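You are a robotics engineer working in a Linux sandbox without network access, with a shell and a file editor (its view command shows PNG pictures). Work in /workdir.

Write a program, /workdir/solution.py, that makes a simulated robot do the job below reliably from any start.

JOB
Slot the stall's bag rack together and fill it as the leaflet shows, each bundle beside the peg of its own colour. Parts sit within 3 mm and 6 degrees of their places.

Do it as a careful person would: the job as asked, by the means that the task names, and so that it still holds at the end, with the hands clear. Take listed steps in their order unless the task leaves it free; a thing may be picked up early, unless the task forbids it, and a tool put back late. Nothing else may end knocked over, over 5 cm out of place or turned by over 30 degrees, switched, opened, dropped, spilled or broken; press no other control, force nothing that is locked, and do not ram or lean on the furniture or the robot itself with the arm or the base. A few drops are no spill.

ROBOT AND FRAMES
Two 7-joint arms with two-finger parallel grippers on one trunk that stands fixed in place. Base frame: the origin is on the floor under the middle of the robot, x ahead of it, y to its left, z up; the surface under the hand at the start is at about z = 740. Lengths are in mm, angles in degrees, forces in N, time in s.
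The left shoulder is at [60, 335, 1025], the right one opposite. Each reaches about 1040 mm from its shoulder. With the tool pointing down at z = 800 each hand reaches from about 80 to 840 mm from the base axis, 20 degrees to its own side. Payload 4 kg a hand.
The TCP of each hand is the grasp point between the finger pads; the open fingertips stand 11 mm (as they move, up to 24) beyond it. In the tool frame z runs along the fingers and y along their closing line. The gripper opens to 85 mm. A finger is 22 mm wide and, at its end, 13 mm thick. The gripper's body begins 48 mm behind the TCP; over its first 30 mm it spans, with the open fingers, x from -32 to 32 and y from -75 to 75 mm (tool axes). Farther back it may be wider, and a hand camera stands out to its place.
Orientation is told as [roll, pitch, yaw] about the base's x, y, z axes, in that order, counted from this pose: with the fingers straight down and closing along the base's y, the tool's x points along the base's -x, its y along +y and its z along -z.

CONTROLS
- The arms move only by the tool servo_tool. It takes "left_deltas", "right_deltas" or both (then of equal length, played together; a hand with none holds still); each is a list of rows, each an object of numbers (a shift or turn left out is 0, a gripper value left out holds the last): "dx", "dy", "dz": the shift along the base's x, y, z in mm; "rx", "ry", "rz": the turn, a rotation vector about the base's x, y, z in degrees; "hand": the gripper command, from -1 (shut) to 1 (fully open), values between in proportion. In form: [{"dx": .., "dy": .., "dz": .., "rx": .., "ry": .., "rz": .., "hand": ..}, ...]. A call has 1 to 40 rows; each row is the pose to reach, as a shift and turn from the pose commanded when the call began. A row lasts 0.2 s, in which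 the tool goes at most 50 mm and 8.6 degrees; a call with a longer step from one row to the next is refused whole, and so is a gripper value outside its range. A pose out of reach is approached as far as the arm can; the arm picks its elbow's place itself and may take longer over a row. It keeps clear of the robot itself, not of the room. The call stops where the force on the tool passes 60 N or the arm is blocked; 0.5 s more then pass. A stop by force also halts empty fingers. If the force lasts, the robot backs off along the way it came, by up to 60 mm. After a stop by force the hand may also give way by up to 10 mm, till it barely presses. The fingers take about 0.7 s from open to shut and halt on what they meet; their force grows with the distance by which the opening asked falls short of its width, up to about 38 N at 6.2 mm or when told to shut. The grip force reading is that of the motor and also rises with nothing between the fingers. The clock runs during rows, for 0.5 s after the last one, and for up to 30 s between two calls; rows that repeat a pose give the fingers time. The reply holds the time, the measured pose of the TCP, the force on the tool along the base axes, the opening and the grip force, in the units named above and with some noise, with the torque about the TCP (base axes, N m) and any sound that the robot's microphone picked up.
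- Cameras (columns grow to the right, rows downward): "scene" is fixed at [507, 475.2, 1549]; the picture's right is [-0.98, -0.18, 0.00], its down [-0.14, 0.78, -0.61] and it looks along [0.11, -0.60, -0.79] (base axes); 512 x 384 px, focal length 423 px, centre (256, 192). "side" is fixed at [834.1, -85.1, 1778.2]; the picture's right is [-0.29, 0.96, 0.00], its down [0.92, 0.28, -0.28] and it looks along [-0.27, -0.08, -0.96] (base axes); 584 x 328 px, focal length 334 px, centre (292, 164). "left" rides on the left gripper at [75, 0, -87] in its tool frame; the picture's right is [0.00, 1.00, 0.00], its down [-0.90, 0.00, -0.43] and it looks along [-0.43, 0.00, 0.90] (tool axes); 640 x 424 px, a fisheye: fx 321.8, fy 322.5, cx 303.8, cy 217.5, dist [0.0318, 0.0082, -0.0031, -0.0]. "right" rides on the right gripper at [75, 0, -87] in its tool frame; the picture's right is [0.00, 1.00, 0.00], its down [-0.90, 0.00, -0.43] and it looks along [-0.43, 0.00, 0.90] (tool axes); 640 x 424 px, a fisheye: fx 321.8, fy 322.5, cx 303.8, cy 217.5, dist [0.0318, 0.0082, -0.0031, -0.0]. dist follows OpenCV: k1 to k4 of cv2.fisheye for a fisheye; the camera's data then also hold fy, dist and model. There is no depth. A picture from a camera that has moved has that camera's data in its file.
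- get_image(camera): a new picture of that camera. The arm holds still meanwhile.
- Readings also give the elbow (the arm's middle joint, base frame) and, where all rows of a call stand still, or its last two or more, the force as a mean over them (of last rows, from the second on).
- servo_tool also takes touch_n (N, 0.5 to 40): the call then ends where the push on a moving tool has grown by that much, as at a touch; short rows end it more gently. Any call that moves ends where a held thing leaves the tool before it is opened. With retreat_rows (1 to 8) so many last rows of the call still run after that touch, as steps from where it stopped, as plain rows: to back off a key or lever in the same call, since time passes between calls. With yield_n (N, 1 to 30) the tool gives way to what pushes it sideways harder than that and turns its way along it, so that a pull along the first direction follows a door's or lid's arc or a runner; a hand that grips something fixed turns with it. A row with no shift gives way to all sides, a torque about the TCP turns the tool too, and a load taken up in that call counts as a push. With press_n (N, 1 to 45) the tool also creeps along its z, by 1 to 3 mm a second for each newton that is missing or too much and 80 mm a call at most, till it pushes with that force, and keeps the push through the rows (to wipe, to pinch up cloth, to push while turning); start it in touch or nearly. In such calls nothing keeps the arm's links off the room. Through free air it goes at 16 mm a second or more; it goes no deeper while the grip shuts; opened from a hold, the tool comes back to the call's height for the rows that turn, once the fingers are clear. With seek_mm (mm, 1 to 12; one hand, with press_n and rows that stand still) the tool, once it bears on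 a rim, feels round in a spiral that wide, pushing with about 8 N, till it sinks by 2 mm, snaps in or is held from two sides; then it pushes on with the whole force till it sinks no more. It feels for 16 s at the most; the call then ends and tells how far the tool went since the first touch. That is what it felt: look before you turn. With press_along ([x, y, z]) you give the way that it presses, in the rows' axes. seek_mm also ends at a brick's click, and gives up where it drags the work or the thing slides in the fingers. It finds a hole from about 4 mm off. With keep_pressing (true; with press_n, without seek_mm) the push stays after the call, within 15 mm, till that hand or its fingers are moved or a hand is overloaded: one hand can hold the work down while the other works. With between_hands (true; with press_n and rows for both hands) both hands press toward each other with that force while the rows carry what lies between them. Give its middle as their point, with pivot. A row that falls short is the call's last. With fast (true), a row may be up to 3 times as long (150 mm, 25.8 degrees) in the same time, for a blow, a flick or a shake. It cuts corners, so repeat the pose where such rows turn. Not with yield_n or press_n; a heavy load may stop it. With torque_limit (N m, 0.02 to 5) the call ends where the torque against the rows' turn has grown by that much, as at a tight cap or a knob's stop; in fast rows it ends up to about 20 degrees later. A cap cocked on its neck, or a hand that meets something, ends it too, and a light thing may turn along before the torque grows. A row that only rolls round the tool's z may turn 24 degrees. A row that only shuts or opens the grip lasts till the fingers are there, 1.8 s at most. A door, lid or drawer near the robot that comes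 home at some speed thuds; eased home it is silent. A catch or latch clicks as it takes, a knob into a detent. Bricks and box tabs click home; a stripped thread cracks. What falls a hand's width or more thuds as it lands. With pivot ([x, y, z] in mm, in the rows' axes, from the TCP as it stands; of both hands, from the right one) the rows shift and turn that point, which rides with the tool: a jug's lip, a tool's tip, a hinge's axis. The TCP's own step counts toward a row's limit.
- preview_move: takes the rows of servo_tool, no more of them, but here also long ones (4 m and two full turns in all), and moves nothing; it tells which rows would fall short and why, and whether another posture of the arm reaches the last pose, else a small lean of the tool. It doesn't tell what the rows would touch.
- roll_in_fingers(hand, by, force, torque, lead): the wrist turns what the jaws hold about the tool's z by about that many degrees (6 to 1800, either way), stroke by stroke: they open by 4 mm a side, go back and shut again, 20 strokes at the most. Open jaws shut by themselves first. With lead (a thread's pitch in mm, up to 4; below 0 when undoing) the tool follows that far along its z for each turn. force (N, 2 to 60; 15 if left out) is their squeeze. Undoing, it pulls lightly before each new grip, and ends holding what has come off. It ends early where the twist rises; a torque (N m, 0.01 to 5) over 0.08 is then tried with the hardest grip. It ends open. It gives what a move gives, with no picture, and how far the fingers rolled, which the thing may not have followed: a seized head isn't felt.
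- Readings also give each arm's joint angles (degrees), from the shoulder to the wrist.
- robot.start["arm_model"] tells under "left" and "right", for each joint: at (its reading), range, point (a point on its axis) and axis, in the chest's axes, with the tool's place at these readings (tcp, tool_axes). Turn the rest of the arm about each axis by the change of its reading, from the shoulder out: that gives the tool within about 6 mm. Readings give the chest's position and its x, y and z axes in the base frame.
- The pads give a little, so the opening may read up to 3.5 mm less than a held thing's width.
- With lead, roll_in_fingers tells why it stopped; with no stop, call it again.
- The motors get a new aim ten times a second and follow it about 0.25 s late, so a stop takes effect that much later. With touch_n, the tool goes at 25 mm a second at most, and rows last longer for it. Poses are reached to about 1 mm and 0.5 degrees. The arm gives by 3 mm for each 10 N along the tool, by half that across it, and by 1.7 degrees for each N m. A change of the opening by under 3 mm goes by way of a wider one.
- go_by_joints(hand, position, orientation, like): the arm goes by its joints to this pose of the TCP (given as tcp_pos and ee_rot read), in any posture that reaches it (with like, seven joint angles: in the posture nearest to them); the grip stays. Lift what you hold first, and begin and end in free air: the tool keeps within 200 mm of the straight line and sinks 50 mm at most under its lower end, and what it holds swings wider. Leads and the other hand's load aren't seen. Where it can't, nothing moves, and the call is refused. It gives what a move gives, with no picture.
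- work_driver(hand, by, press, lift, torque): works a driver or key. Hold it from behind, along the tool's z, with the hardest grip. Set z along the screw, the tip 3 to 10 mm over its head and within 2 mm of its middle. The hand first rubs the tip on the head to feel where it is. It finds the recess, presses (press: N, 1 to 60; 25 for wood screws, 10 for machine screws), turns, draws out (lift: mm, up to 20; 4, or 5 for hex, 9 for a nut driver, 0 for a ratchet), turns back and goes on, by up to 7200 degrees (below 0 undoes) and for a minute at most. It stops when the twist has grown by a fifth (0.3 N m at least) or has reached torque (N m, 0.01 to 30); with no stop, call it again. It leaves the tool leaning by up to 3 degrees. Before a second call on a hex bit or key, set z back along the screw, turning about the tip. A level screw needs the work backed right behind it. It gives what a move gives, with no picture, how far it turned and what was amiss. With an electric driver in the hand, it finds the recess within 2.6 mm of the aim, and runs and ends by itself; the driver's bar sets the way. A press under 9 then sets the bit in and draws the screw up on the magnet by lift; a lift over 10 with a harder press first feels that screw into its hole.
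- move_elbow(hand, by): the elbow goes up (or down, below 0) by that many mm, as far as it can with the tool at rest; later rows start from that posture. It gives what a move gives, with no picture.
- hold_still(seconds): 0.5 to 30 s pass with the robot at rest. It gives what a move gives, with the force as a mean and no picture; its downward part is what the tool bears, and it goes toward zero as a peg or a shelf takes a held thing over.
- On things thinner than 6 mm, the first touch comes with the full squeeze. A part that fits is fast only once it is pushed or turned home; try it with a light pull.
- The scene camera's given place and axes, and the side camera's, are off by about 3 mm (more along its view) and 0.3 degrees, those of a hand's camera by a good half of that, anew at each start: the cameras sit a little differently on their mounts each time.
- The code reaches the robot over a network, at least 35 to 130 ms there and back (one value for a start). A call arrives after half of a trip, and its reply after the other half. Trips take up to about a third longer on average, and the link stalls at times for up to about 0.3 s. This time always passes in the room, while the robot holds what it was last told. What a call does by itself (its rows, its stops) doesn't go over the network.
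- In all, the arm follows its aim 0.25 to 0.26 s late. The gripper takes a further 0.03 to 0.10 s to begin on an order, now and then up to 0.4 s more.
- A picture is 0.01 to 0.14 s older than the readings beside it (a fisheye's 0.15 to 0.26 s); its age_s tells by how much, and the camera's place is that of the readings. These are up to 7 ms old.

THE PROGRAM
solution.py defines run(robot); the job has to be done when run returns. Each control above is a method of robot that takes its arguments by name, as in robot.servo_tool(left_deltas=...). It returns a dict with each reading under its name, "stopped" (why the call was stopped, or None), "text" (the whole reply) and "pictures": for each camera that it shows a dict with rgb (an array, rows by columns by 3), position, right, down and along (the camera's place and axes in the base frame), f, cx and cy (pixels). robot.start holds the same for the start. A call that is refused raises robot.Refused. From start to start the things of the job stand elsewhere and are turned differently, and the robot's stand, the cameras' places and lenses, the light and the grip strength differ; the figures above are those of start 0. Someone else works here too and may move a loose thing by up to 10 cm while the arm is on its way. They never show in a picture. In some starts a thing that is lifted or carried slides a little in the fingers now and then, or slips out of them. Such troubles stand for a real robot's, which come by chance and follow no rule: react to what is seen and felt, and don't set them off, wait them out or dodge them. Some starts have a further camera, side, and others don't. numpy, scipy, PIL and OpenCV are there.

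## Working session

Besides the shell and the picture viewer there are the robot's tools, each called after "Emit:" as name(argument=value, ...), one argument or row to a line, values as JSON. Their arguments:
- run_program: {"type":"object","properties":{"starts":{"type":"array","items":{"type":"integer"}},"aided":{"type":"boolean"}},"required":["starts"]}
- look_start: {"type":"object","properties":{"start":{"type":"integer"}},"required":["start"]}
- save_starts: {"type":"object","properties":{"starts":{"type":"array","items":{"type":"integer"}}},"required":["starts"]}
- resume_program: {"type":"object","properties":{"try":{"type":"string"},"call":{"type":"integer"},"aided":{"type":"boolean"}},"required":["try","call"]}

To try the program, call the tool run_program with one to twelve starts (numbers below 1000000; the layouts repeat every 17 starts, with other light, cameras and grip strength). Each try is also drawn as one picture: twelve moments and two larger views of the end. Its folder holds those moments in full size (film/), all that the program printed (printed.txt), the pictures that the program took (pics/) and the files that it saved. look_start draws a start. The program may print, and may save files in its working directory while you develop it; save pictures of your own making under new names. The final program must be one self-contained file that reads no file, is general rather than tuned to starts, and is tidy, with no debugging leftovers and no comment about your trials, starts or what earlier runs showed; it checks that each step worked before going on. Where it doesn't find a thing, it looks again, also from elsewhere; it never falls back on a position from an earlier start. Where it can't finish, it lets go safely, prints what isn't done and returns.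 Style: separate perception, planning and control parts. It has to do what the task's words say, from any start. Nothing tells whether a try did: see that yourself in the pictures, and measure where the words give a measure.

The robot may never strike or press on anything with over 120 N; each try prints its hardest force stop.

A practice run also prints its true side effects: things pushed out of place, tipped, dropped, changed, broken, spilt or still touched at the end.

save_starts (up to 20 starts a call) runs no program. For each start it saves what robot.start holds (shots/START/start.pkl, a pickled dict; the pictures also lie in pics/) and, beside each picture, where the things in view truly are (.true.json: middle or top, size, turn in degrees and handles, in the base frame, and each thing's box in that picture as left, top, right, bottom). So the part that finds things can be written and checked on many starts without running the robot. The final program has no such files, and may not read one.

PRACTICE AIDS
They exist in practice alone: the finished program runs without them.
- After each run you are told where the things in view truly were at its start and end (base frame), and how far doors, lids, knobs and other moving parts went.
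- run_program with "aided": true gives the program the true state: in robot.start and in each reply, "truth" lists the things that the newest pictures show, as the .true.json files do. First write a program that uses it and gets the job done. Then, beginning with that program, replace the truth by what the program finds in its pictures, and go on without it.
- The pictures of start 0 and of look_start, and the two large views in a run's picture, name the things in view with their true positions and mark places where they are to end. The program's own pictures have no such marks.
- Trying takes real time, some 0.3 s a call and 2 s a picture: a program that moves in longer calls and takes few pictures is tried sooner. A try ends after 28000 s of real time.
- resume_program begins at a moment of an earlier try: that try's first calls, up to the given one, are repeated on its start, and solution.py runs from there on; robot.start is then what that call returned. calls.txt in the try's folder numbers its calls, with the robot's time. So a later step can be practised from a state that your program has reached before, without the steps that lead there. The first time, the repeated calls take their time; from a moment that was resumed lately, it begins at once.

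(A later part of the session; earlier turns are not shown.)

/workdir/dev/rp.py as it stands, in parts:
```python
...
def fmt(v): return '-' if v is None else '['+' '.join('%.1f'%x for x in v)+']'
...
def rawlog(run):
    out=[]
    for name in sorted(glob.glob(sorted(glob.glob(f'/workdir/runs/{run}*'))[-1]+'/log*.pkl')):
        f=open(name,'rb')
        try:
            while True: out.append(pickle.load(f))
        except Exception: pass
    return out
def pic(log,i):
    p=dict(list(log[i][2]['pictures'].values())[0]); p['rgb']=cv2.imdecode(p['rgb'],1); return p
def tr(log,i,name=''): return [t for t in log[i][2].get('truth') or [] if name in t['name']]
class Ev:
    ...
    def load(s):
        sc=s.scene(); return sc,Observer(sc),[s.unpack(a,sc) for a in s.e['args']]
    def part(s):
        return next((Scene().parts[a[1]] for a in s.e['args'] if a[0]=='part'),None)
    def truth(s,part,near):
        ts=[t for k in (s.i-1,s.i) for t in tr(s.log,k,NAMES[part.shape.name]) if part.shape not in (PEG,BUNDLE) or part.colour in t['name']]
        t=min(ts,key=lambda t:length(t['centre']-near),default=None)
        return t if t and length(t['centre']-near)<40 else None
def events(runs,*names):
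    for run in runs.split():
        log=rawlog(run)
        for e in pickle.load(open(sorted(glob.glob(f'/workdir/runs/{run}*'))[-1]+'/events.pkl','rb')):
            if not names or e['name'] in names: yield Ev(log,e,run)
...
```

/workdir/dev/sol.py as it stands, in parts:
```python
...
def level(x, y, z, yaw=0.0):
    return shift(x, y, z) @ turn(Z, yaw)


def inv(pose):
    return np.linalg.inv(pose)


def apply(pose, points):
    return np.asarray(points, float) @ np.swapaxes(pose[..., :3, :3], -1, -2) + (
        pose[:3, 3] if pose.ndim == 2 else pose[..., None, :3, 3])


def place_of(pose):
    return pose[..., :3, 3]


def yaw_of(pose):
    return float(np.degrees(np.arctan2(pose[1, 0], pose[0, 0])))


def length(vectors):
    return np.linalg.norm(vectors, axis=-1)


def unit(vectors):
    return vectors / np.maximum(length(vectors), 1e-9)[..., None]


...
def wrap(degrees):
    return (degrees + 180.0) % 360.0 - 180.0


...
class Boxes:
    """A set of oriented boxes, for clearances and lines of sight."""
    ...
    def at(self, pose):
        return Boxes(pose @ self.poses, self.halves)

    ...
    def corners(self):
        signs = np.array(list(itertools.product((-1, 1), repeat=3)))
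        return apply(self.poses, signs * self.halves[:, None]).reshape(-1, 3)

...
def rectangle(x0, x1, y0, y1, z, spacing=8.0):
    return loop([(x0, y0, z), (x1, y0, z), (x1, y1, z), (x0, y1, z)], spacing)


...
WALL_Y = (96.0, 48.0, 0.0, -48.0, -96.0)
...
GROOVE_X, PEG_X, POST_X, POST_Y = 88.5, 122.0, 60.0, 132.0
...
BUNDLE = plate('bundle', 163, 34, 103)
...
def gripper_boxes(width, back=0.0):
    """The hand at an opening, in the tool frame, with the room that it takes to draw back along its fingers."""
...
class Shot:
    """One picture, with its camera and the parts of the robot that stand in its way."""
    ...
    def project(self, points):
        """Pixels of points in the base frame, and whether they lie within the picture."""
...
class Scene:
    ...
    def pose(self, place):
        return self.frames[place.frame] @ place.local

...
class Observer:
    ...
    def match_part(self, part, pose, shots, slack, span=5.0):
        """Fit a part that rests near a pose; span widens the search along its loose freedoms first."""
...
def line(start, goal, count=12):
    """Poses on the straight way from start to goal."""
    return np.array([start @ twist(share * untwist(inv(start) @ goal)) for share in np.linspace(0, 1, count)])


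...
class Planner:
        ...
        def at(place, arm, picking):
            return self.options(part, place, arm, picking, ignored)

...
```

```bash
cd /workdir/dev; sed -n 80,140p rp.py; cat dbg.py | head -50; cat ../src/30_vision.py
```

```text
    p=dict(list(log[i][2]['pictures'].values())[0]); p['rgb']=cv2.imdecode(p['rgb'],1); return p
def tr(log,i,name=''): return [t for t in log[i][2].get('truth') or [] if name in t['name']]
class Ev:
    def __init__(s,log,e,run): s.log,s.e,s.i,s.name,s.run=log,e,e['i'],e['name'],run
    def unpack(s,v,scene):
        k=v[0]
        if k=='shot':
            p=dict(s.log[v[1][0]][2]['pictures'][v[1][1]]); p['rgb']=cv2.imdecode(p['rgb'],1)
            sh=Shot(p,Boxes(v[3],v[4]),v[2]); sh._i=v[1]; return sh
        if k=='part': return scene.parts[v[1]]
        if k=='boxes': return Boxes(v[1],v[2])
        if k=='place': return Place(**{a:b for a,b in v[1].items() if a!='snug'})
        if k=='match': return Match(**v[1])
        if k=='shape': return SHAPES[v[1]]
        if k=='list': return [s.unpack(x,scene) for x in v[1]]
        return v[1]
    def scene(s,which='scene'):
        sc=Scene(); d=s.e[which]; sc.frames=dict(d['frames'])
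        for p,(a,b,h) in zip(sc.parts,d['parts']): p.place=s.unpack(a,sc); p.seat=p.place if b[0]=='place' else None; p.held=h
        for p,l in zip(sc.parts,d.get('last',())): p.last=l
        return sc
    def load(s):
        sc=s.scene(); return sc,Observer(sc),[s.unpack(a,sc) for a in s.e['args']]
    def part(s):
        return next((Scene().parts[a[1]] for a in s.e['args'] if a[0]=='part'),None)
    def truth(s,part,near):
        ts=[t for k in (s.i-1,s.i) for t in tr(s.log,k,NAMES[part.shape.name]) if part.shape not in (PEG,BUNDLE) or part.colour in t['name']]
        t=min(ts,key=lambda t:length(t['centre']-near),default=None)
        return t if t and length(t['centre']-near)<40 else None
def events(runs,*names):
    for run in runs.split():
        log=rawlog(run)
        for e in pickle.load(open(sorted(glob.glob(f'/workdir/runs/{run}*'))[-1]+'/events.pkl','rb')):
            if not names or e['name'] in names: yield Ev(log,e,run)
R10='010_start5 010_start0 010_start13 010_start2 010_start3 010_start12'
import sys; sys.path.insert(0,'/workdir/dev')
from sol import *
import sol, pickle, json, glob, time
from vw import grid, save, load
np.set_printoptions(precision=2,suppress=True,linewidth=200)
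def draw(shot,items,k=2,blockers=Boxes(),crop=None,gamma=1):
    im=cv2.resize((255*(shot.rgb/255)**gamma).astype(np.uint8),None,fx=k,fy=k,interpolation=cv2.INTER_CUBIC)
    for it in items:
        shape,pose=it[:2]; col=it[2] if len(it)>2 else (0,255,255)
        l=edges_in_sight(shape,pose,shot,blockers)
        if not len(l): continue
        p,n,_=shot.edge_normals(apply(pose,l[:,:3]),l[:,3:]@pose[:3,:3].T)
        for a,b in zip((p+.5)*k-.5,n):
            t=np.array([b[1],-b[0]])*1.5
            cv2.line(im,tuple(((a-t)*16).astype(int)),tuple(((a+t)*16).astype(int)),col,1,cv2.LINE_AA,4)
    if crop: im=im[int(crop[2]*k):int(crop[3]*k),int(crop[0]*k):int(crop[1]*k)]
    return im
def start(s): return pickle.load(open(f'/workdir/shots/{s}/start.pkl','rb'))
def truth(s):
    T={}
    for f in sorted(glob.glob(f'/workdir/shots/{s}/pics/*.true.json')):
        for t in json.load(open(f))['things']: T[(t['name'],tuple(t['centre']))]=t
    return list(T.values())

# ======================================================================================================
# Perception: pictures and model fitting
# ======================================================================================================

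def sample(image, pixels):
    """Bilinear look-up at any array of (column, row) pairs."""
    flat = pixels.reshape(-1, 2).astype(np.float32)
    padded = np.pad(flat, ((0, -len(flat) % 1024 + 1024), (0, 0))).reshape(-1, 1024, 2)
    values = cv2.remap(image, padded, None, cv2.INTER_LINEAR, borderMode=cv2.BORDER_REPLICATE)
    return values.reshape(-1, *image.shape[2:])[:len(flat)].reshape(pixels.shape[:-1] + image.shape[2:])


def tones_of(rgb):
    """Log red over green, log blue over green and log brightness, each counted from the table's."""
    logs = np.log(cv2.GaussianBlur(rgb, (0, 0), 0.7) + 8)
    tones = np.dstack([logs[..., 0] - logs[..., 1], logs[..., 2] - logs[..., 1], logs.max(2)])
    few, table = tones[::4, ::4].reshape(-1, 3), np.array([0.08, -0.17, 5.15])
    for reach in (0.16, 0.09):
        near = (length(few[:, :2] - table[:2]) < reach) & (abs(few[:, 2] - table[2]) < 0.45)
        if near.mean() > 0.04:
            table = np.median(few[near], 0)
    tones[..., 2] += 0.2 * ramp(rgb.max(2), 245, 253)                  # clipped pixels are brighter than they read
    return (tones - table).astype(np.float32)


def ramp(values, zero, one):
    return np.clip((values - zero) / (one - zero), 0, 1).astype(np.float32)


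def paint_in(tones, colour, faint=False):
    """How likely tones are to show a paint; faint also accepts it mixed with white."""
    hue, least, gloss = PAINTS[colour]
    off_hue = abs(wrap(np.degrees(np.arctan2(tones[..., 1], tones[..., 0])) - hue))
    saturation = length(tones[..., :2])
    vivid = ramp(saturation + gloss * tones[..., 2], least - 0.07, least + 0.07)
    if faint:
        vivid = ramp(saturation, 0.07, 0.15) * ramp(tones[..., 2], -0.15, 0.05)
    return ramp(off_hue, 32, 22) * vivid * ramp(tones[..., 2], -1.6, -1.3)


class Shot:
    """One picture, with its camera and the parts of the robot that stand in its way."""

    def __init__(self, picture, robot_boxes=Boxes(), pose=None):
        self.rgb = np.asarray(picture['rgb'], np.uint8)
        self.focal = np.array([picture['f'], picture.get('fy', picture['f'])], float)
        self.centre = np.array([picture['cx'], picture['cy']], float)
        self.fisheye = np.array(picture['dist'], float) if picture.get('model') == 'fisheye' else None
        if pose is None:
            axes = np.stack([picture['right'], picture['down'], picture['along']], 1)
            pose = shift(*picture['position']) @ turn(Rotation.from_matrix(axes).as_rotvec(degrees=True))
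        self.pose = pose
        apart = robot_boxes.distances(self.eye[None])[0] > 12
        self.robot_boxes = Boxes(robot_boxes.poses[apart], robot_boxes.halves[apart])
        tone = cv2.GaussianBlur(np.log(np.float32(self.rgb) + 40), (0, 0), 0.6)
        tone += 1.5 * (tone - tone.mean(2, keepdims=True))             # wood differs from wood more in hue than in light
        gx, gy = (cv2.Sobel(tone, cv2.CV_32F, dx, 1 - dx, scale=0.125) for dx in (1, 0))
        self.gradient = [np.int16(np.clip(g, -3, 3) * 1e4) for g in (gx, gy)]
        self.tensor = np.dstack([(gx * gx).sum(2), (gx * gy).sum(2), (gy * gy).sum(2)])
        self.tones = tones_of(np.float32(self.rgb))

    @property
    def eye(self):
        return place_of(self.pose)

    def moved(self, by):
        shot = copy.copy(self)
        shot.pose, shot.robot_boxes = by @ self.pose, self.robot_boxes.at(by)
        return shot

    def project(self, points):
        """Pixels of points in the base frame, and whether they lie within the picture."""
        local = (points - self.eye) @ self.pose[:3, :3]
        across, depth = length(local[..., :2]), local[..., 2]
        if self.fisheye is None:
            scale = 1 / np.maximum(depth, 1e-3)
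        else:
            theta = np.arctan2(across, depth)
            k, t = self.fisheye, theta * theta
            scale = theta * (1 + t * (k[0] + t * (k[1] + t * (k[2] + t * k[3])))) / np.maximum(across, 1e-9)
        pixels = self.centre + self.focal * local[..., :2] * scale[..., None]
        size = np.array(self.rgb.shape[1::-1])
        return pixels, ((pixels > 3) & (pixels < size - 4)).all(-1) & (depth > 0.5 * across)

    def rays(self, pixels):
        """Directions in the base frame of the rays through pixels."""
        flat = (np.asarray(pixels, float) - self.centre) / self.focal
        radius = length(flat)[..., None]
        if self.fisheye is None:
            theta = np.arctan(radius)
        else:
            angles = np.linspace(0, 1.3, 200)
            theta = np.interp(radius, angles * np.polyval([*self.fisheye[::-1], 1], angles ** 2), angles)
        return np.concatenate([unit(flat) * np.sin(theta), np.cos(theta)], -1) @ self.pose[:3, :3].T

    def covered(self, boxes):
        """A mask of the pixels on which the boxes lie."""
        mask = np.zeros(self.rgb.shape[:2], np.uint8)
        corners = boxes.corners().reshape(-1, 8, 3)
        shares = np.linspace(0, 1, 7)[:, None, None, None]
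        ends = [corners[:, [a for a in range(8) for bit in (1, 2, 4) if not a & bit]],
                corners[:, [a | bit for a in range(8) for bit in (1, 2, 4) if not a & bit]]]
        for points in np.moveaxis(ends[0] + shares * (ends[1] - ends[0]), 0, 1).reshape(len(corners), 84, 3):
            points = points[angle(points - self.eye, self.pose[:3, 2]) < 76]
            if len(points) > 2:
                cv2.fillConvexPoly(mask, cv2.convexHull(np.round(self.project(points)[0]).astype(np.int32)), 1)
        return mask > 0

    @cached_property
    def masked(self):
        return self.covered(self.robot_boxes)

    def paint(self, colour):
        return paint_in(self.tones, colour)

    def sees(self, points, blockers=Boxes()):
        return self.project(points)[1] & ~(self.robot_boxes + blockers).hide(self.eye, points)

    def edge_normals(self, points, directions):
        pixels, inside = self.project(points)
        along = unit(self.project(points + 0.2 * directions)[0] - pixels)
        return pixels, np.stack([-along[..., 1], along[..., 0]], -1), inside

    def edge_strength(self, pixels, normals):
        """How clearly the picture shows an edge across the normals, from 0 to 1."""
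        xx, xy, yy = np.moveaxis(sample(self.tensor, pixels), -1, 0)
        nx, ny = normals[..., 0], normals[..., 1]
        across = np.maximum(xx * nx * nx + 2 * xy * nx * ny + yy * ny * ny, 0)
        clear = np.maximum(np.sqrt(across) - 1.5 * np.sqrt(np.maximum(xx + yy - across, 0)), 0)
        return clear ** 2 / (clear ** 2 + 0.04 ** 2)

    def nearest_edges(self, pixels, normals, reach):
        """Offsets along the normals to the likeliest edges within reach (pixels), and their strengths."""
        steps = np.arange(-reach - 0.5, reach + 0.6, 0.5)
        spots = pixels[:, None] + steps[:, None] * normals[:, None]
        slope = 1e-4 * length(sum(sample(self.gradient[k], spots) * normals[:, k, None, None] for k in (0, 1)))
        before, here, after = slope[:, :-2], slope[:, 1:-1], slope[:, 2:]
        strength = self.edge_strength(spots[:, 1:-1], normals[:, None]) * ((here >= before) & (here > after))
        rows = np.arange(len(pixels))
        best = np.argmax(strength * here ** 0.3 * np.exp(-(steps[1:-1] / reach) ** 2), 1)
        a, b, c = before[rows, best], here[rows, best], after[rows, best]
        return steps[1 + best] + 0.25 * (a - c) / np.minimum(a - 2 * b + c, -1e-9), strength[rows, best]


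@dataclass
class Match:
    """A fitted pose; support is the share of the edges in sight that the pictures confirm."""
    pose: np.ndarray
    support: float
    count: int

    def holds(self, support=0.45, count=12):
        return self.support >= support and self.count >= count


def edges_in_sight(shape, pose, shot, blockers):
    """The edge samples that a shot can show, thinned out where they are foreshortened."""
    eye = apply(inv(pose), shot.eye)
    lines = shape.edges(eye)
    breadth = np.minimum(1.4 * length(np.cross(unit(lines[:, :3] - eye), lines[:, 3:])), 1)
    lines = lines[(np.diff(np.floor(np.cumsum(np.r_[0.5, breadth]))) > 0) & (breadth > 0.35)]
    return lines[shot.sees(apply(pose, lines[:, :3]), blockers)]


def edge_scores(shape, poses, shots, blockers=Boxes(), most=120):
    """Mean edge strength for each of many poses that lie close to the first of them."""
    total, count = np.zeros(len(poses)), np.full(len(poses), 4.0)
    for shot in shots:
        lines = edges_in_sight(shape, poses[0], shot, blockers)
        lines = lines[::len(lines) // most + 1]
        directions = lines[:, 3:] @ poses[:, :3, :3].transpose(0, 2, 1)
        pixels, normals, inside = shot.edge_normals(apply(poses, lines[:, :3]), directions)
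        total += (shot.edge_strength(pixels, normals) * inside).sum(1)
        count += inside.sum(1)
    return total / np.maximum(count, 0.6 * count.max())


def sweep(shape, pose, shots, spans, steps, blockers=Boxes(), pivot=(0, 0, 0)):
    """The best pose on a grid of shifts and of turns about a pivot (six spans and steps, in the thing's own axes)."""
    axes = [np.arange(-(span // step), span // step + 1) * step for span, step in zip(spans, steps)]
    grid = np.array(sorted(itertools.product(*axes), key=lambda six: sum(map(abs, six))), float)
    moves = np.tile(np.eye(4), (len(grid), 1, 1))
    moves[:, :3, 3], moves[:, :3, :3] = grid[:, :3], Rotation.from_rotvec(grid[:, 3:], degrees=True).as_matrix()
    moves = shift(*pivot) @ moves @ inv(shift(*pivot))
    scores = edge_scores(shape, pose @ moves, shots, blockers)
    return pose @ moves[np.argmax(scores - 0.012 * length(grid / np.maximum(spans, 1e-9)))]


def fit(shape, pose, shots, slack, blockers=Boxes(), reaches=(4, 3, 2, 1.5), prior=None):
    """Pull a model's edges onto the pictures' edges; slack is how far each of its six freedoms may stray."""
    prior = pose if prior is None else prior
    stiffness = 1 / np.maximum(slack, 1e-4) ** 2
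    support, count = 0.0, 0
    for reach in reaches:
        rows, offsets, strengths = [], [], []
        for shot in shots:
            lines = edges_in_sight(shape, pose, shot, blockers)
            if len(lines):
                pixels, normals, _ = shot.edge_normals(apply(pose, lines[:, :3]), lines[:, 3:] @ pose[:3, :3].T)
                nudged = np.array([pose @ twist(six) for six in 0.01 * np.eye(6)])
                rows.append(np.sum((shot.project(apply(nudged, lines[:, :3]))[0] - pixels) * normals, 2).T / 0.01)
                offset, strength = shot.nearest_edges(pixels, normals, reach)
                offsets.append(offset)
                strengths.append(strength)
        if not rows:
            break
        rows, offsets, strengths = np.vstack(rows), np.concatenate(offsets), np.concatenate(strengths)
        strayed, step = untwist(inv(prior) @ pose), np.zeros(6)
        for _ in range(6):
            weights = strengths / (1 + ((offsets - rows @ step) / (0.4 * reach)) ** 2) ** 2
            step = np.linalg.solve(rows.T @ (rows * weights[:, None]) + np.diag(stiffness),
                                   rows.T @ (weights * offsets) - stiffness * strayed)
        pose = pose @ twist(step)
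        count = len(offsets)
        support = float(np.mean((strengths > 0.2) & (abs(offsets - rows @ step) < 1.3)))
    return Match(pose, support, count)
```

```bash
cd /workdir/dev; cat > b1.py <<'E'
from rp import *
sol.print=lambda *a,**k:None
def true_rack(T,guess):
    """least squares rack frame from truth of seated parts"""
    P,Q=[],[]
    for t in T:
        l=apply(inv(guess),t['centre'])
        if 'cross wall' in t['name']: q=(0,min(WALL_Y,key=lambda y:abs(y-l[1]))); w=(0.3,1)
        elif 'slotted side' in t['name']: q=(np.sign(l[0])*GROOVE_X,0); w=(1,1)
        elif 'sign post' in t['name']: q=(np.sign(l[0])*POST_X,POST_Y); w=(1,1)
        elif 'rack base' in t['name']: q=(15.25,13); w=(1,1)
        else: continue
        if length(l[:2]-q)<5: P.append((l[:2],q,w))
    A=np.array([r for l,q,w in P for r in (np.array([1,0,-q[1]])*w[0],np.array([0,1,q[0]])*w[1])]); b=np.array([v for l,q,w in P for v in (l-q)*w])
    s=np.linalg.lstsq(A,b,rcond=None)[0]
    return guess@level(s[0],s[1],0,np.degrees(s[2]))
if __name__=='__main__':
  for run in sys.argv[1].split():
    for ev in events(run,'check_place'):
        p=ev.part()
        if p.shape is not BUNDLE or p.colour=='red' or len(ev.e['args'])>3: continue
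        sc,ob,(part,place,shots)=ev.load()
        if place.frame!='rack' or not place.depth: continue
        T={(t['name'],tuple(t['centre'])):t for k in range(ev.i-6,ev.i+1) for t in tr(ev.log,k) if 'bundle' not in t['name']}
        R=true_rack(T.values(),sc.frames['rack']); t=ev.truth(part,place_of(sc.pose(place)))
        if not t: continue
        t=min((x for k in (ev.i-1,ev.i) for x in tr(ev.log,k,p.colour+' bag')),key=lambda x:x['centre'][2])
        tl=apply(inv(R),t['centre'])-place_of(place.local)
        out=[]
        for S in (shots,shots[:1],shots[1:]):
            m=ob.match_part(part,sc.pose(place),S,np.array([4,4,.3,.2,.2,1.9])) if S else None
            out.append(None if m is None else (apply(inv(sc.frames['rack']),place_of(m.pose))-place_of(place.local))[:2])
        before=[x for k in (ev.i-5,ev.i-4) for x in tr(ev.log,k,p.colour+' bag')]
        bl=before and apply(inv(R),before[0]['centre'])-place_of(place.local)
        print(run,p.colour.ljust(6),'held',fmt(bl[:2]) if len(bl) else '-','true',fmt(tl[:2]),'yaw',round(wrap(t['yaw']-yaw_of(R))),'est',*[fmt(o) for o in out],'rack err',fmt(apply(inv(R),place_of(sc.pose(place)))-place_of(place.local)),flush=True)
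E
OMP_NUM_THREADS=1 python3 b1.py "018_start70 018_start76 019_start101 019_start86 019_start89 019_start95 020_start106 020_start109 020_start112 020_start114" > /tmp/b1a.txt 2>&1 &
OMP_NUM_THREADS=1 python3 b1.py "020_start115 020_start116 020_start118 021_start119 021_start120 021_start121 021_start122 021_start124 021_start125 021_start132" > /tmp/b1b.txt 2>&1; wait; cat /tmp/b1a.txt /tmp/b1b.txt
```

```text
018_start70 green  held [-0.9 -0.0] true [-0.9 1.0] yaw 0 est [-0.9 1.4] [-0.9 1.4] [-1.0 1.4] rack err [-0.7 -0.3 0.0]
018_start70 purple held [-1.1 2.0] true [-0.1 3.0] yaw 0 est [0.3 2.6] [0.3 2.6] [0.0 3.1] rack err [-1.0 -0.5 0.0]
018_start70 orange held [0.9 1.0] true [-3.1 2.0] yaw 180 est [-2.3 1.9] [-2.3 1.9] - rack err [-1.6 -0.5 0.0]
018_start76 green  held [-0.2 -1.0] true [-0.2 0.0] yaw 179 est [-0.4 0.3] [-0.4 0.2] [-0.8 0.4] rack err [-1.0 -0.9 0.0]
018_start76 purple held [-0.4 -0.9] true [-1.4 -1.9] yaw 0 est [-1.7 -1.5] [-1.7 -1.5] [-2.2 -1.1] rack err [-1.6 -0.3 0.0]
018_start76 orange held [0.5 0.1] true [1.5 2.1] yaw 179 est [2.3 0.6] [2.9 4.9] [2.2 2.2] rack err [-0.2 -0.7 0.0]
019_start101 green  held [-1.4 -1.0] true [0.6 2.0] yaw -1 est [1.1 1.6] [1.1 1.7] [0.7 0.9] rack err [-0.6 -0.4 0.0]
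019_start101 purple held [0.5 -1.0] true [0.5 -1.0] yaw 180 est [0.7 -0.2] [0.7 -0.0] [-0.1 -0.9] rack err [0.2 -0.9 0.0]
019_start101 orange held [-0.6 0.0] true [-0.6 1.0] yaw 180 est [-0.6 1.4] [-0.6 1.3] [-1.4 2.7] rack err [-0.8 -0.1 0.0]
019_start86 green  held [-1.5 0.9] true [0.5 0.9] yaw 0 est [0.3 1.3] [0.3 1.3] [0.2 0.7] rack err [-0.5 -1.0 0.0]
019_start86 purple held [0.3 -1.1] true [-0.8 -0.1] yaw 180 est [-0.3 -0.3] [-0.3 -0.5] [-0.6 -0.2] rack err [-0.3 -0.8 0.0]
019_start86 orange held [1.0 -0.1] true [-0.0 -0.1] yaw 180 est [0.0 0.6] [0.1 0.4] [-1.0 1.0] rack err [-0.7 -0.6 0.0]
019_start89 green  held [-2.2 -1.7] true [-3.2 -1.7] yaw -180 est [-2.1 -1.6] [-2.2 -1.6] [-1.8 -2.1] rack err [-1.6 -0.2 0.0]
019_start89 purple held [-1.0 0.3] true [-1.0 -0.7] yaw -180 est [-0.2 -0.2] [-0.3 -0.1] [0.0 -0.7] rack err [-1.1 -0.7 0.0]
019_start89 orange held [-1.0 0.2] true [-2.0 2.2] yaw 0 est [-3.0 1.7] [-2.2 1.7] [-3.6 1.8] rack err [0.9 0.2 0.0]
019_start95 green  held [-0.2 -0.7] true [-0.2 0.3] yaw -179 est [-0.8 0.2] [-0.8 0.1] [-0.9 0.3] rack err [0.9 0.3 0.0]
019_start95 purple held [-1.0 1.2] true [-2.0 2.2] yaw 1 est [-1.7 2.1] [-1.6 2.0] [-2.2 2.5] rack err [-0.3 0.2 0.0]
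019_start95 orange held [-0.6 0.2] true [-0.6 0.2] yaw 180 est [-0.8 0.2] [-0.8 0.3] [-0.9 0.1] rack err [-0.3 0.0 0.0]
020_start106 green  held [0.2 -0.4] true [-1.8 -0.5] yaw 0 est [-1.7 -0.9] [-1.7 -0.8] [-2.4 -1.3] rack err [0.7 -0.5 -0.0]
020_start106 purple held [-1.0 -0.4] true [-1.0 0.6] yaw 180 est [-0.5 0.6] [-0.5 0.6] [-1.1 0.4] rack err [-2.4 -0.4 0.0]
020_start106 orange held [-0.3 1.6] true [0.7 1.6] yaw 0 est [-0.3 1.5] [0.2 1.5] [-0.7 1.5] rack err [0.6 0.2 0.0]
020_start109 green  held [-1.5 -0.1] true [-1.5 -0.1] yaw -1 est [-1.9 0.7] [-1.9 0.8] [-2.0 -0.0] rack err [-0.4 -1.0 0.0]
020_start109 purple held [1.2 -0.1] true [1.1 0.9] yaw 179 est [0.9 0.3] [2.0 0.1] [1.0 0.1] rack err [-0.9 -1.5 0.0]
020_start109 orange held [0.9 0.8] true [0.8 1.8] yaw 179 est [0.3 1.7] [0.3 1.8] [0.6 1.6] rack err [0.7 0.3 0.0]
020_start112 green  held [3.1 -0.8] true [2.1 -0.8] yaw 180 est [2.0 -0.3] [2.0 -0.3] [2.0 -0.8] rack err [0.5 -0.8 0.0]
020_start112 purple held [-1.4 -0.8] true [-0.4 -0.8] yaw 0 est [-0.3 -0.5] [-0.2 -0.4] [0.1 -0.7] rack err [-0.8 -1.5 0.0]
020_start112 orange held [-0.9 1.2] true [-1.8 -0.8] yaw 180 est [-1.9 -0.3] [-1.9 -0.3] [-1.8 -0.4] rack err [0.2 0.2 0.0]
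020_start114 green  held [-0.1 0.0] true [-0.1 0.0] yaw -179 est [0.1 0.3] [0.1 0.4] [0.5 -0.1] rack err [-0.4 -1.0 0.0]
020_start114 purple held [-1.3 -0.9] true [-3.3 -1.9] yaw 0 est [-3.3 -1.9] [-3.3 -1.9] - rack err [-0.7 -0.8 0.0]
020_start114 orange held [0.7 1.0] true [-0.3 1.0] yaw 180 est [-0.1 1.0] [-0.1 1.0] [-0.4 1.1] rack err [-0.4 -0.3 0.0]
020_start115 green  held [-0.5 1.4] true [2.5 0.4] yaw 1 est [2.1 0.5] [2.1 0.6] [2.6 -0.0] rack err [-1.6 0.2 0.0]
020_start115 purple held [0.2 -0.6] true [1.2 -1.6] yaw -179 est [1.6 -1.3] [1.6 -1.9] [1.9 -0.1] rack err [-1.2 1.1 0.0]
020_start115 orange held [-0.1 -0.6] true [-0.1 -1.6] yaw 180 est [0.0 -1.1] [-0.0 -1.6] [0.4 -0.8] rack err [-1.1 0.4 0.0]
020_start116 green  held [-0.4 -0.3] true [3.6 0.7] yaw 0 est [4.1 0.4] [3.8 0.3] [4.2 0.6] rack err [0.5 1.1 0.0]
020_start116 purple held [-0.2 -0.1] true [-1.2 -1.2] yaw -180 est [-1.5 -0.2] [-1.4 -0.1] [-1.7 -0.4] rack err [-0.7 -1.2 0.0]
020_start116 orange held [0.0 0.1] true [-1.0 0.1] yaw 0 est [-1.0 0.6] [-0.9 0.8] [-1.4 0.4] rack err [0.1 -0.2 0.0]
020_start118 green  held [0.1 -0.9] true [2.1 -0.9] yaw 180 est [1.9 -0.3] [2.0 -0.3] [1.6 -0.3] rack err [-0.2 -0.8 0.0]
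020_start118 purple held [-1.2 0.1] true [-1.2 1.1] yaw 180 est [-1.1 0.7] [-1.0 0.7] [-1.4 0.7] rack err [-1.2 -0.0 0.0]
020_start118 orange held [-0.5 1.1] true [-1.5 2.1] yaw 179 est [-0.7 2.1] [-0.7 2.1] [-1.2 2.6] rack err [-1.6 -0.9 0.0]
021_start119 green  held [-0.7 -0.0] true [-3.7 1.0] yaw 179 est [-3.9 0.8] [-3.9 0.8] [-3.7 0.2] rack err [0.5 0.2 0.0]
021_start119 purple held [-1.6 -1.0] true [-1.6 -1.0] yaw 179 est [-1.1 -0.7] [-1.1 -0.7] [-1.2 -0.9] rack err [-0.6 0.0 0.0]
021_start119 orange held [-1.6 1.0] true [-0.6 1.0] yaw 179 est [-1.1 1.3] [-1.1 1.3] [-1.6 1.7] rack err [-0.4 0.1 0.0]
021_start120 green  held [-1.0 2.1] true [-1.0 2.1] yaw -1 est [-1.4 1.7] [-1.4 1.8] [-1.1 1.0] rack err [0.2 -0.8 0.0]
021_start120 purple held [0.9 1.1] true [-0.1 1.1] yaw -180 est [0.2 0.8] [0.1 0.9] [0.4 0.4] rack err [0.3 0.2 0.0]
021_start120 orange held [-0.2 0.1] true [-1.2 1.0] yaw 179 est [-0.5 0.6] [-0.6 0.7] [-0.6 0.6] rack err [-0.4 0.9 0.0]
021_start121 green  held [0.9 0.8] true [0.9 0.8] yaw 0 est [0.8 0.8] [0.7 0.9] [1.1 0.7] rack err [-0.8 -0.5 0.0]
021_start121 purple held [0.4 -0.2] true [1.4 0.8] yaw 0 est [1.2 0.6] [1.2 0.7] [1.3 0.4] rack err [-0.9 -0.1 0.0]
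021_start121 orange held [-0.2 -0.2] true [-1.2 0.8] yaw -180 est [-0.6 0.2] [-0.6 0.2] [-0.6 0.3] rack err [-1.4 0.1 0.0]
021_start122 green  held [0.0 -1.0] true [-2.0 -0.2] yaw 0 est [-2.2 -0.1] [-1.6 0.1] [-2.4 -0.4] rack err [0.3 -0.9 0.0]
021_start122 purple held [-2.5 -0.3] true [-2.5 -0.3] yaw 178 est [-2.5 0.0] [-2.3 0.0] [-2.4 0.6] rack err [-0.8 -0.4 0.0]
021_start122 orange held [0.0 -0.3] true [-1.0 -0.4] yaw 179 est [-0.5 0.1] [-0.4 0.8] [-0.6 0.0] rack err [-0.4 0.1 0.0]
021_start124 green  held [-1.0 0.1] true [-1.0 0.1] yaw -180 est [-1.3 0.0] [-1.2 -0.0] [-1.5 0.2] rack err [-0.9 1.0 0.0]
021_start124 purple held [0.6 0.1] true [-1.4 -0.0] yaw 0 est [-1.7 0.1] [-1.7 0.1] [-1.8 0.0] rack err [0.6 0.4 0.0]
021_start124 orange held [0.1 -0.0] true [1.1 1.0] yaw -180 est [1.3 1.3] [1.2 1.2] [1.0 2.0] rack err [-0.6 0.5 0.0]
021_start125 green  held [-0.7 0.1] true [1.3 0.2] yaw 0 est [1.0 0.6] [1.2 0.6] [0.8 0.4] rack err [-1.3 -0.5 0.0]
021_start125 purple held [-0.4 1.1] true [-0.4 1.1] yaw 0 est [-0.4 1.6] [-0.2 1.6] [-0.8 1.5] rack err [-1.7 0.1 0.0]
021_start125 orange held [-0.1 -0.0] true [1.9 -0.0] yaw -180 est [2.6 0.1] [2.5 0.2] [2.5 0.0] rack err [-1.4 -0.3 0.0]
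021_start132 green  held [1.9 1.4] true [4.9 1.4] yaw 0 est [4.3 1.9] [4.3 1.8] [4.2 2.0] rack err [-0.5 -0.2 0.0]
021_start132 purple held [-0.2 -0.7] true [-0.2 -0.7] yaw -180 est [-0.8 -0.7] [-0.8 -0.8] [-0.9 0.0] rack err [-0.8 -0.1 0.0]
021_start132 orange held [-0.3 -1.8] true [-1.3 -2.8] yaw 180 est [-0.9 -3.0] [-1.9 -3.1] [-1.0 -2.9] rack err [0.5 -0.1 0.0]
```

```bash
cd /workdir/dev; cat > b2.py <<'E'
from rp import *
sol.print=lambda *a,**k:None
out=[]
for run in "021_start119 021_start132 021_start122".split():
    for ev in events(run,'in_hand'):
        p=ev.part()
        if p.shape is not BUNDLE or p.colour!='red': continue
        sc,ob,(part,tool,grip,shots)=ev.load()
        if len(shots)<2: continue
        sh=shots[1]; e=apply(inv(tool),sh.eye); last=(ev,sh,tool,e)
    ev,sh,tool,e=last
    print(run,ev.i,e)
    B=gripper_boxes(34); lines=[]
    im=cv2.resize(sh.rgb,None,fx=3,fy=3,interpolation=cv2.INTER_CUBIC); im=(255*(im/255)**.6).astype(np.uint8)
    im2=im.copy()
    for c in B.at(tool).corners().reshape(-1,8,3)[[0,1,2,4,7,8,9,11]]:
        px=(sh.project(c)[0]+.5)*3-.5
        for a in range(8):
            for bit in (1,2,4):
                if not a&bit: cv2.line(im2,tuple(px[a].astype(int)),tuple(px[a|bit].astype(int)),(0,255,255),1)
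    u,v=(sh.project(apply(tool,-30*Z))[0]*3).astype(int); u=np.clip(u,330,1920-330); v=np.clip(v,260,1272-260)
    out.append(np.hstack([i[v-260:v+260,u-330:u+330] for i in (im,im2)]))
cv2.imwrite('/tmp/b2.png',np.vstack(out)[...,::-1])
E
OMP_NUM_THREADS=1 python3 b2.py
```

```text
021_start119 410 [  89.4  -253.58 -176.68]
021_start132 538 [-233.49 -135.39 -174.3 ]
021_start122 421 [ -20.69 -265.32 -178.28]
```

View /tmp/b2.png

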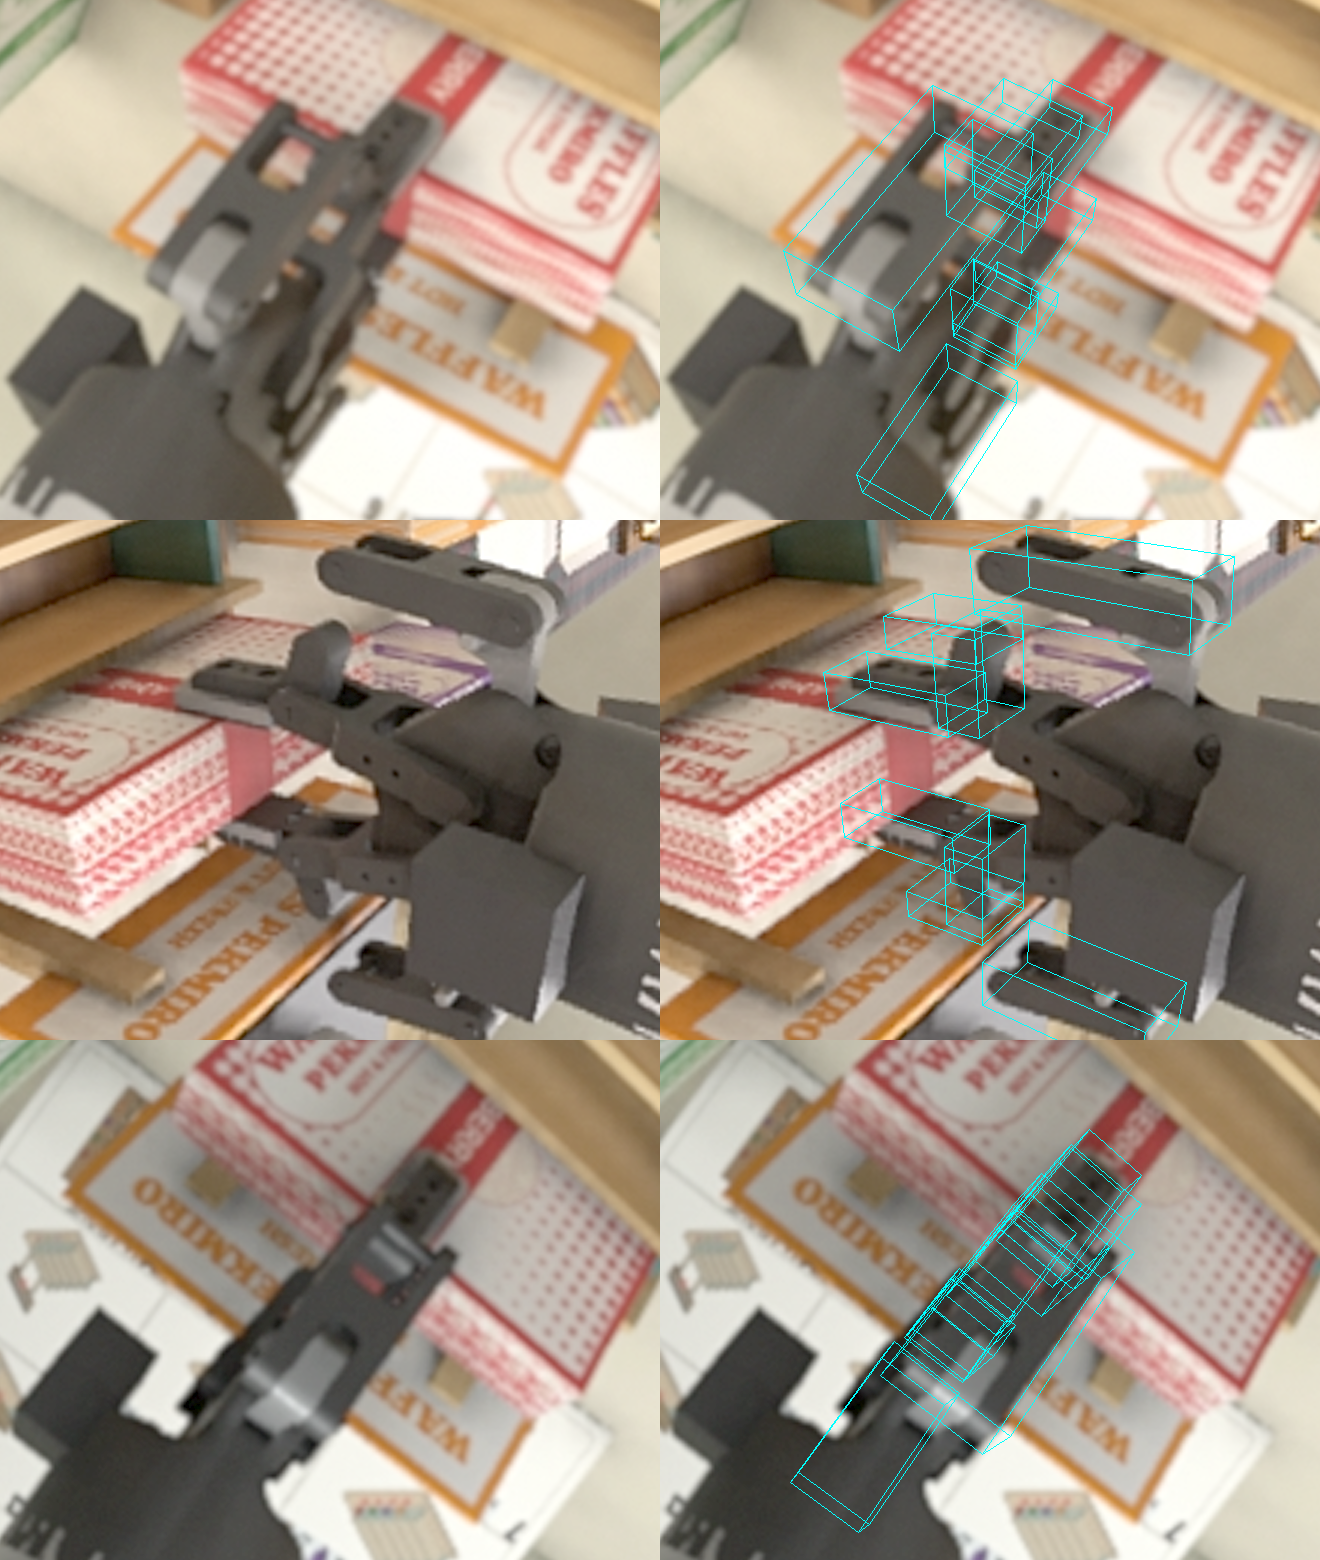

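```bash
cd /workdir; grep -h "SLID" runs/01[4-9]*/dbg.txt runs/02*/dbg.txt | grep -v post | cut -c1-140 | tail -50; echo; grep "LOST.*bundle" runs/*/dbg.txt | cut -c1-150
```

```text
[527]    in hand green bundle 172 (0.77, array([ 1.1, -2.1, -0. ])) (0.89, array([ 1.3, -3. ,  0.4])) SLID
[43]    in hand side 128 (0.49, array([ 0.3, -0.1, -0.1])) (0.67, array([ 0.7,  1.9, -2.5])) SLID
[401]    in hand sign 102 (0.7, array([ 0.1, -0. ,  0. ])) (0.81, array([-1.2, -0.2,  0.4])) SLID
[885]    in hand orange peg 37 (0.51, array([-0.6, -0.1, -0. ])) (0.78, array([-1.8, -1.6, -0. ])) SLID
[134]    in hand purple peg 81 (0.26, array([-0. , -0.9,  0. ])) (0.57, array([-1.3, -1.7,  7.2])) SLID
[265]    in hand side 154 (0.61, array([ 0. , -0. ,  0.2])) (0.8, array([-0.6, -1.4,  1.3])) SLID
[479]    in hand orange peg 41 (0.76, array([ 0. , -0.1, -0. ])) (0.96, array([ 1.2, -1.2, -0. ])) SLID
[158]    in hand orange peg 86 (0.52, array([-0.5, -0.1, -0. ])) (0.69, array([-0.3,  2.1, -0. ])) SLID
[231]    in hand purple peg 67 (0.49, array([ 0.5,  0.2, -0. ])) (0.71, array([0.7, 2. , 0. ])) SLID
[243]    in hand purple peg 56 (0.57, array([-0.4, -0.8, -0. ])) (0.88, array([-0.1, -2.6, -0. ])) SLID
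[291]    in hand side 185 (0.49, array([-0.1,  0.6,  0.2])) (0.75, array([0.1, 3.4, 0.1])) SLID
[393]    in hand wall 117 (0.31, array([-0.2,  0.1,  0. ])) (0.52, array([-0. ,  3.8, -5.1])) SLID
[403]    in hand wall 118 (0.24, array([ 0.2, -0.4, -0. ])) (0.44, array([ 2.2,  4.9, -9. ])) SLID
[406]    in hand wall 115 (0.37, array([-0.1,  0.3, -0.1])) (0.5, array([-2.1,  0.6, -0.5])) SLID
[419]    in hand wall 111 (0.31, array([-0.2,  0.1,  0. ])) (0.55, array([ 8. ,  6.1, -9.4])) SLID
[434]    in hand wall 117 (0.53, array([0.2, 0.9, 0.3])) (0.63, array([ 4.3, -0.1,  2. ])) SLID
[489]    in hand wall 108 (0.74, array([-1. , -0.1,  0.2])) (0.87, array([-2.5, -0. ,  0.1])) SLID
[699]    in hand sign 161 (0.41, array([-0. , -0.1,  0.1])) (0.84, array([-0.8, -5.5,  4.8])) SLID
[727]    in hand red bundle 146 (0.42, array([-0.7, -0.2,  0.1])) (0.82, array([-1.2, -8.9,  0.1])) SLID
[753]    in hand green bundle 168 (0.55, array([0.2, 0.2, 0.1])) (0.8, array([-0.1, -3. ,  0.2])) SLID
[776]    in hand purple bundle 164 (0.45, array([0.2, 0.2, 0.2])) (0.79, array([-0.1, -7.5, -0. ])) SLID
[374]    in hand sign 140 (0.53, array([0.1, 0.9, 0.1])) (0.72, array([-5.9,  0.7, -0.4])) SLID
[84]    in hand orange peg 73 (0.55, array([-0.9,  0.5, -0. ])) (0.69, array([-1.5,  2.3, -0. ])) SLID
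[96]    in hand orange peg 58 (0.31, array([0.1, 0. , 0. ])) (0.48, array([ 0.4, -2.9,  0. ])) SLID
[121]    in hand side 169 (0.28, array([-0.4,  0.4, -0.1])) (0.62, array([ -0.6, -10.5,   5.8])) SLID
[132]    in hand side 139 (0.55, array([ 0.2, -0. ,  0.1])) (0.76, array([-0.6, -1.3,  1.5])) SLID
[148]    in hand side 164 (0.44, array([ 0.2, -0.3, -0. ])) (0.65, array([ 4.1, -1.7, -0.5])) SLID
[175]    in hand wall 108 (0.29, array([-0.1, -0.3,  0. ])) (0.78, array([ 0.2, -4. ,  1. ])) SLID
[256]    in hand wall 133 (0.46, array([ 0.5,  0.5, -0.1])) (0.71, array([ 0.6, -2.2,  0. ])) SLID
[457]    in hand red bundle 147 (0.56, array([-1.1,  1.4,  0.1])) (0.78, array([-1.5, -2.3, -0. ])) SLID
[461]    in hand red bundle 147 (0.61, array([1.2, 1.7, 0. ])) (0.78, array([1.4, 2.1, 0.3])) SLID
[497]    in hand purple peg 53 (0.09, array([-0.3, -0.1,  0. ])) (0.73, array([-2.4, -3.5, -0. ])) SLID
[67]    in hand side 131 (0.56, array([ 0. , -0.5,  0.1])) (0.77, array([-0.7, -0.7,  2. ])) SLID
[239]    in hand red peg 54 (0.5, array([-0.7, -0.7, -0. ])) (0.72, array([-2.2,  0.6, -0. ])) SLID
[505]    in hand red bundle 163 (0.48, array([ 0.2, -0.8, -0. ])) (0.88, array([  0.1, -10.1,  -0.4])) SLID
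[584]    in hand purple bundle 167 (0.5, array([-0. , -0.2,  0.2])) (0.84, array([-0.6, -3.8,  0.7])) SLID
[66]    in hand side 127 (0.57, array([ 0.2, -0.4,  0.1])) (0.85, array([-0.4, -1.1,  1.7])) SLID
[502]    in hand purple bundle 159 (0.42, array([0.1, 0.8, 0.1])) (0.8, array([ 0.4, -7.4, -0.1])) SLID
[530]    in hand orange bundle 174 (0.55, array([-0.6, -1.1,  0. ])) (0.68, array([-1. , -4.4,  0.4])) SLID
[253]    in hand side 155 (0.42, array([ 0. , -1.3,  0.3])) (0.73, array([-3.1, -1.5,  0.4])) SLID
[278]    in hand wall 113 (0.41, array([0.2, 0.1, 0.1])) (0.88, array([-1.9, -1.7,  2.9])) SLID
[416]    in hand green peg 67 (0.55, array([-0.1, -0.5, -0. ])) (0.68, array([ 0.2, -2.6, -0. ])) SLID
[500]    in hand purple peg 80 (0.41, array([-0. ,  0.6, -0. ])) (0.59, array([-2.2, -0.1,  0. ])) SLID
[600]    in hand sign 139 (0.29, array([-0.9, -0.9, -0.2])) (0.81, array([-2.9, -4.3,  2.2])) SLID
[703]    in hand orange bundle 158 (0.58, array([ 0.4, -0.7,  0. ])) (0.76, array([-0.4, -5.2,  1.9])) SLID
[34]    in hand side 160 (0.41, array([0.3, 0.1, 0. ])) (0.78, array([-0.9, -3.9,  4. ])) SLID
[62]    in hand side 156 (0.55, array([ 0.5, -0.6,  0.1])) (0.72, array([ 2.1, -1.1, -0.4])) SLID
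[86]    in hand wall 130 (0.43, array([-0.2, -0.3, -0. ])) (0.81, array([-0.8, -4.3,  3.6])) SLID
[144]    in hand wall 134 (0.56, array([-0.1, -0.6,  0.2])) (0.78, array([ 0. , -3.4,  2.4])) SLID
[176]    in hand wall 78 (0.42, array([-0. ,  0.2,  0.1])) (0.82, array([ -0.9, -25.5,  -0. ])) SLID

runs/015_start38/dbg.txt:[570] LOST red bundle width 0.4 at [646.   5. 974.]
runs/015_start38/dbg.txt:[634] LOST red bundle width 0.0 at [ 636.   22. 1061.]
runs/015_start39/dbg.txt:[409] LOST red bundle width 0.0 at [ 389. -344. 1012.]
runs/015_start39/dbg.txt:[473] LOST green bundle width 0.0 at [ 527. -112. 1012.]
runs/015_start39/dbg.txt:[516] LOST purple bundle width 0.0 at [383.  33. 971.]
runs/015_start39/dbg.txt:[563] LOST orange bundle width 0.0 at [ 444. -251.  998.]
runs/015_start44/dbg.txt:[776] LOST red bundle width 0.0 at [555. 263. 937.]
runs/017_start57/dbg.txt:[1392] LOST red bundle width 0.1 at [ 637. -368. 1014.]
runs/017_start57/dbg.txt:[1665] LOST purple bundle width 0.1 at [583. -72. 973.]
runs/017_start59/dbg.txt:[3326] LOST red bundle width 0.0 at [ 483. -368.  977.]
runs/017_start64/dbg.txt:[717] LOST green bundle width 0.0 at [ 721. -283. 1000.]
runs/017_start66/dbg.txt:[639] LOST purple bundle width 0.1 at [598. -16. 972.]
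runs/017_start66/dbg.txt:[715] LOST purple bundle width 0.0 at [611. 282. 997.]
runs/017_start68/dbg.txt:[1708] LOST green bundle width 0.0 at [ 675. -273.  997.]
runs/017_start68/dbg.txt:[1783] LOST purple bundle width 0.0 at [ 463. -486.  998.]
runs/018_start70/dbg.txt:[736] LOST orange bundle width 0.2 at [ 551. -462.  998.]
runs/020_start114/dbg.txt:[546] LOST purple bundle width 0.1 at [ 332. -449.  999.]
runs/020_start116/dbg.txt:[686] LOST green bundle width 0.1 at [ 714. -317. 1044.]
runs/020_start118/dbg.txt:[68] LOST red bundle width 0.0 at [ 419. -382.  973.]
runs/021_start120/dbg.txt:[619] LOST green bundle width 0.0 at [ 799. -264. 1054.]
runs/021_start121/dbg.txt:[549] LOST purple bundle width 0.0 at [ 377. -504. 1000.]
```

```bash
cd /workdir/dev; cat > b3.py <<'E'
from rp import *
sol.print=lambda *a,**k:None
C=[]
for run in "021_start119 021_start132 021_start122 021_start120 021_start121 021_start124 021_start125".split():
    for ev in events(run,'in_hand'):
        p=ev.part()
        if p.shape is not BUNDLE: continue
        A=ev.e['args']; tool=A[1][1]; S=A[3][1]
        if len(S)<2: continue
        e=apply(inv(tool),place_of(S[1][2])); C.append((abs(unit(e)[0]),run,ev.i,e,S[1][1],S[1][2],tool))
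C.sort(key=lambda c:-c[0]); out=[]; seen=set()
for c in C:
    if (c[1],round(c[0],1)) in seen: continue
    seen.add((c[1],round(c[0],1))); print(c[:4])
    log=rawlog(c[1]); sh=Shot(pic(log,c[4][0]),Boxes(),c[5]); tool=c[6]; del log
    x=11*np.sign(c[3][0]); k=6
    yy,zz=np.meshgrid(np.arange(-80,80,1/k),np.arange(-70,35,1/k))
    px=sh.project(apply(tool,np.stack([x+0*yy,yy,zz],-1).reshape(-1,3)))[0].reshape(*yy.shape,2).astype(np.float32)
    im=cv2.remap(sh.rgb,px,None,cv2.INTER_CUBIC); im=(255*(im/255)**.6).astype(np.uint8)
    for cs in gripper_boxes(34).corners().reshape(-1,8,3)[[0,1,2,4,7,8,9,11]]:
        a,b=cs.min(0),cs.max(0); cv2.rectangle(im,(int((a[1]+80)*k),int((a[2]+70)*k)),(int((b[1]+80)*k),int((b[2]+70)*k)),(0,255,255),1)
    out.append(im)
    if len(out)==4: break
cv2.imwrite('/tmp/b3.png',np.vstack([np.hstack(out[:2]),np.hstack(out[2:])])[...,::-1])
E
OMP_NUM_THREADS=1 python3 b3.py
```

```text
(np.float64(0.9873180216487405), '021_start124', 505, array([282.35,  35.56, -28.22]))
(np.float64(0.9492984331620332), '021_start121', 508, array([272.74, -41.66, -80.14]))
(np.float64(0.9441735198764846), '021_start122', 486, array([267.97,  23.38, -90.53]))
(np.float64(0.9370631251513903), '021_start124', 512, array([ 298.41,   35.42, -105.4 ]))
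```

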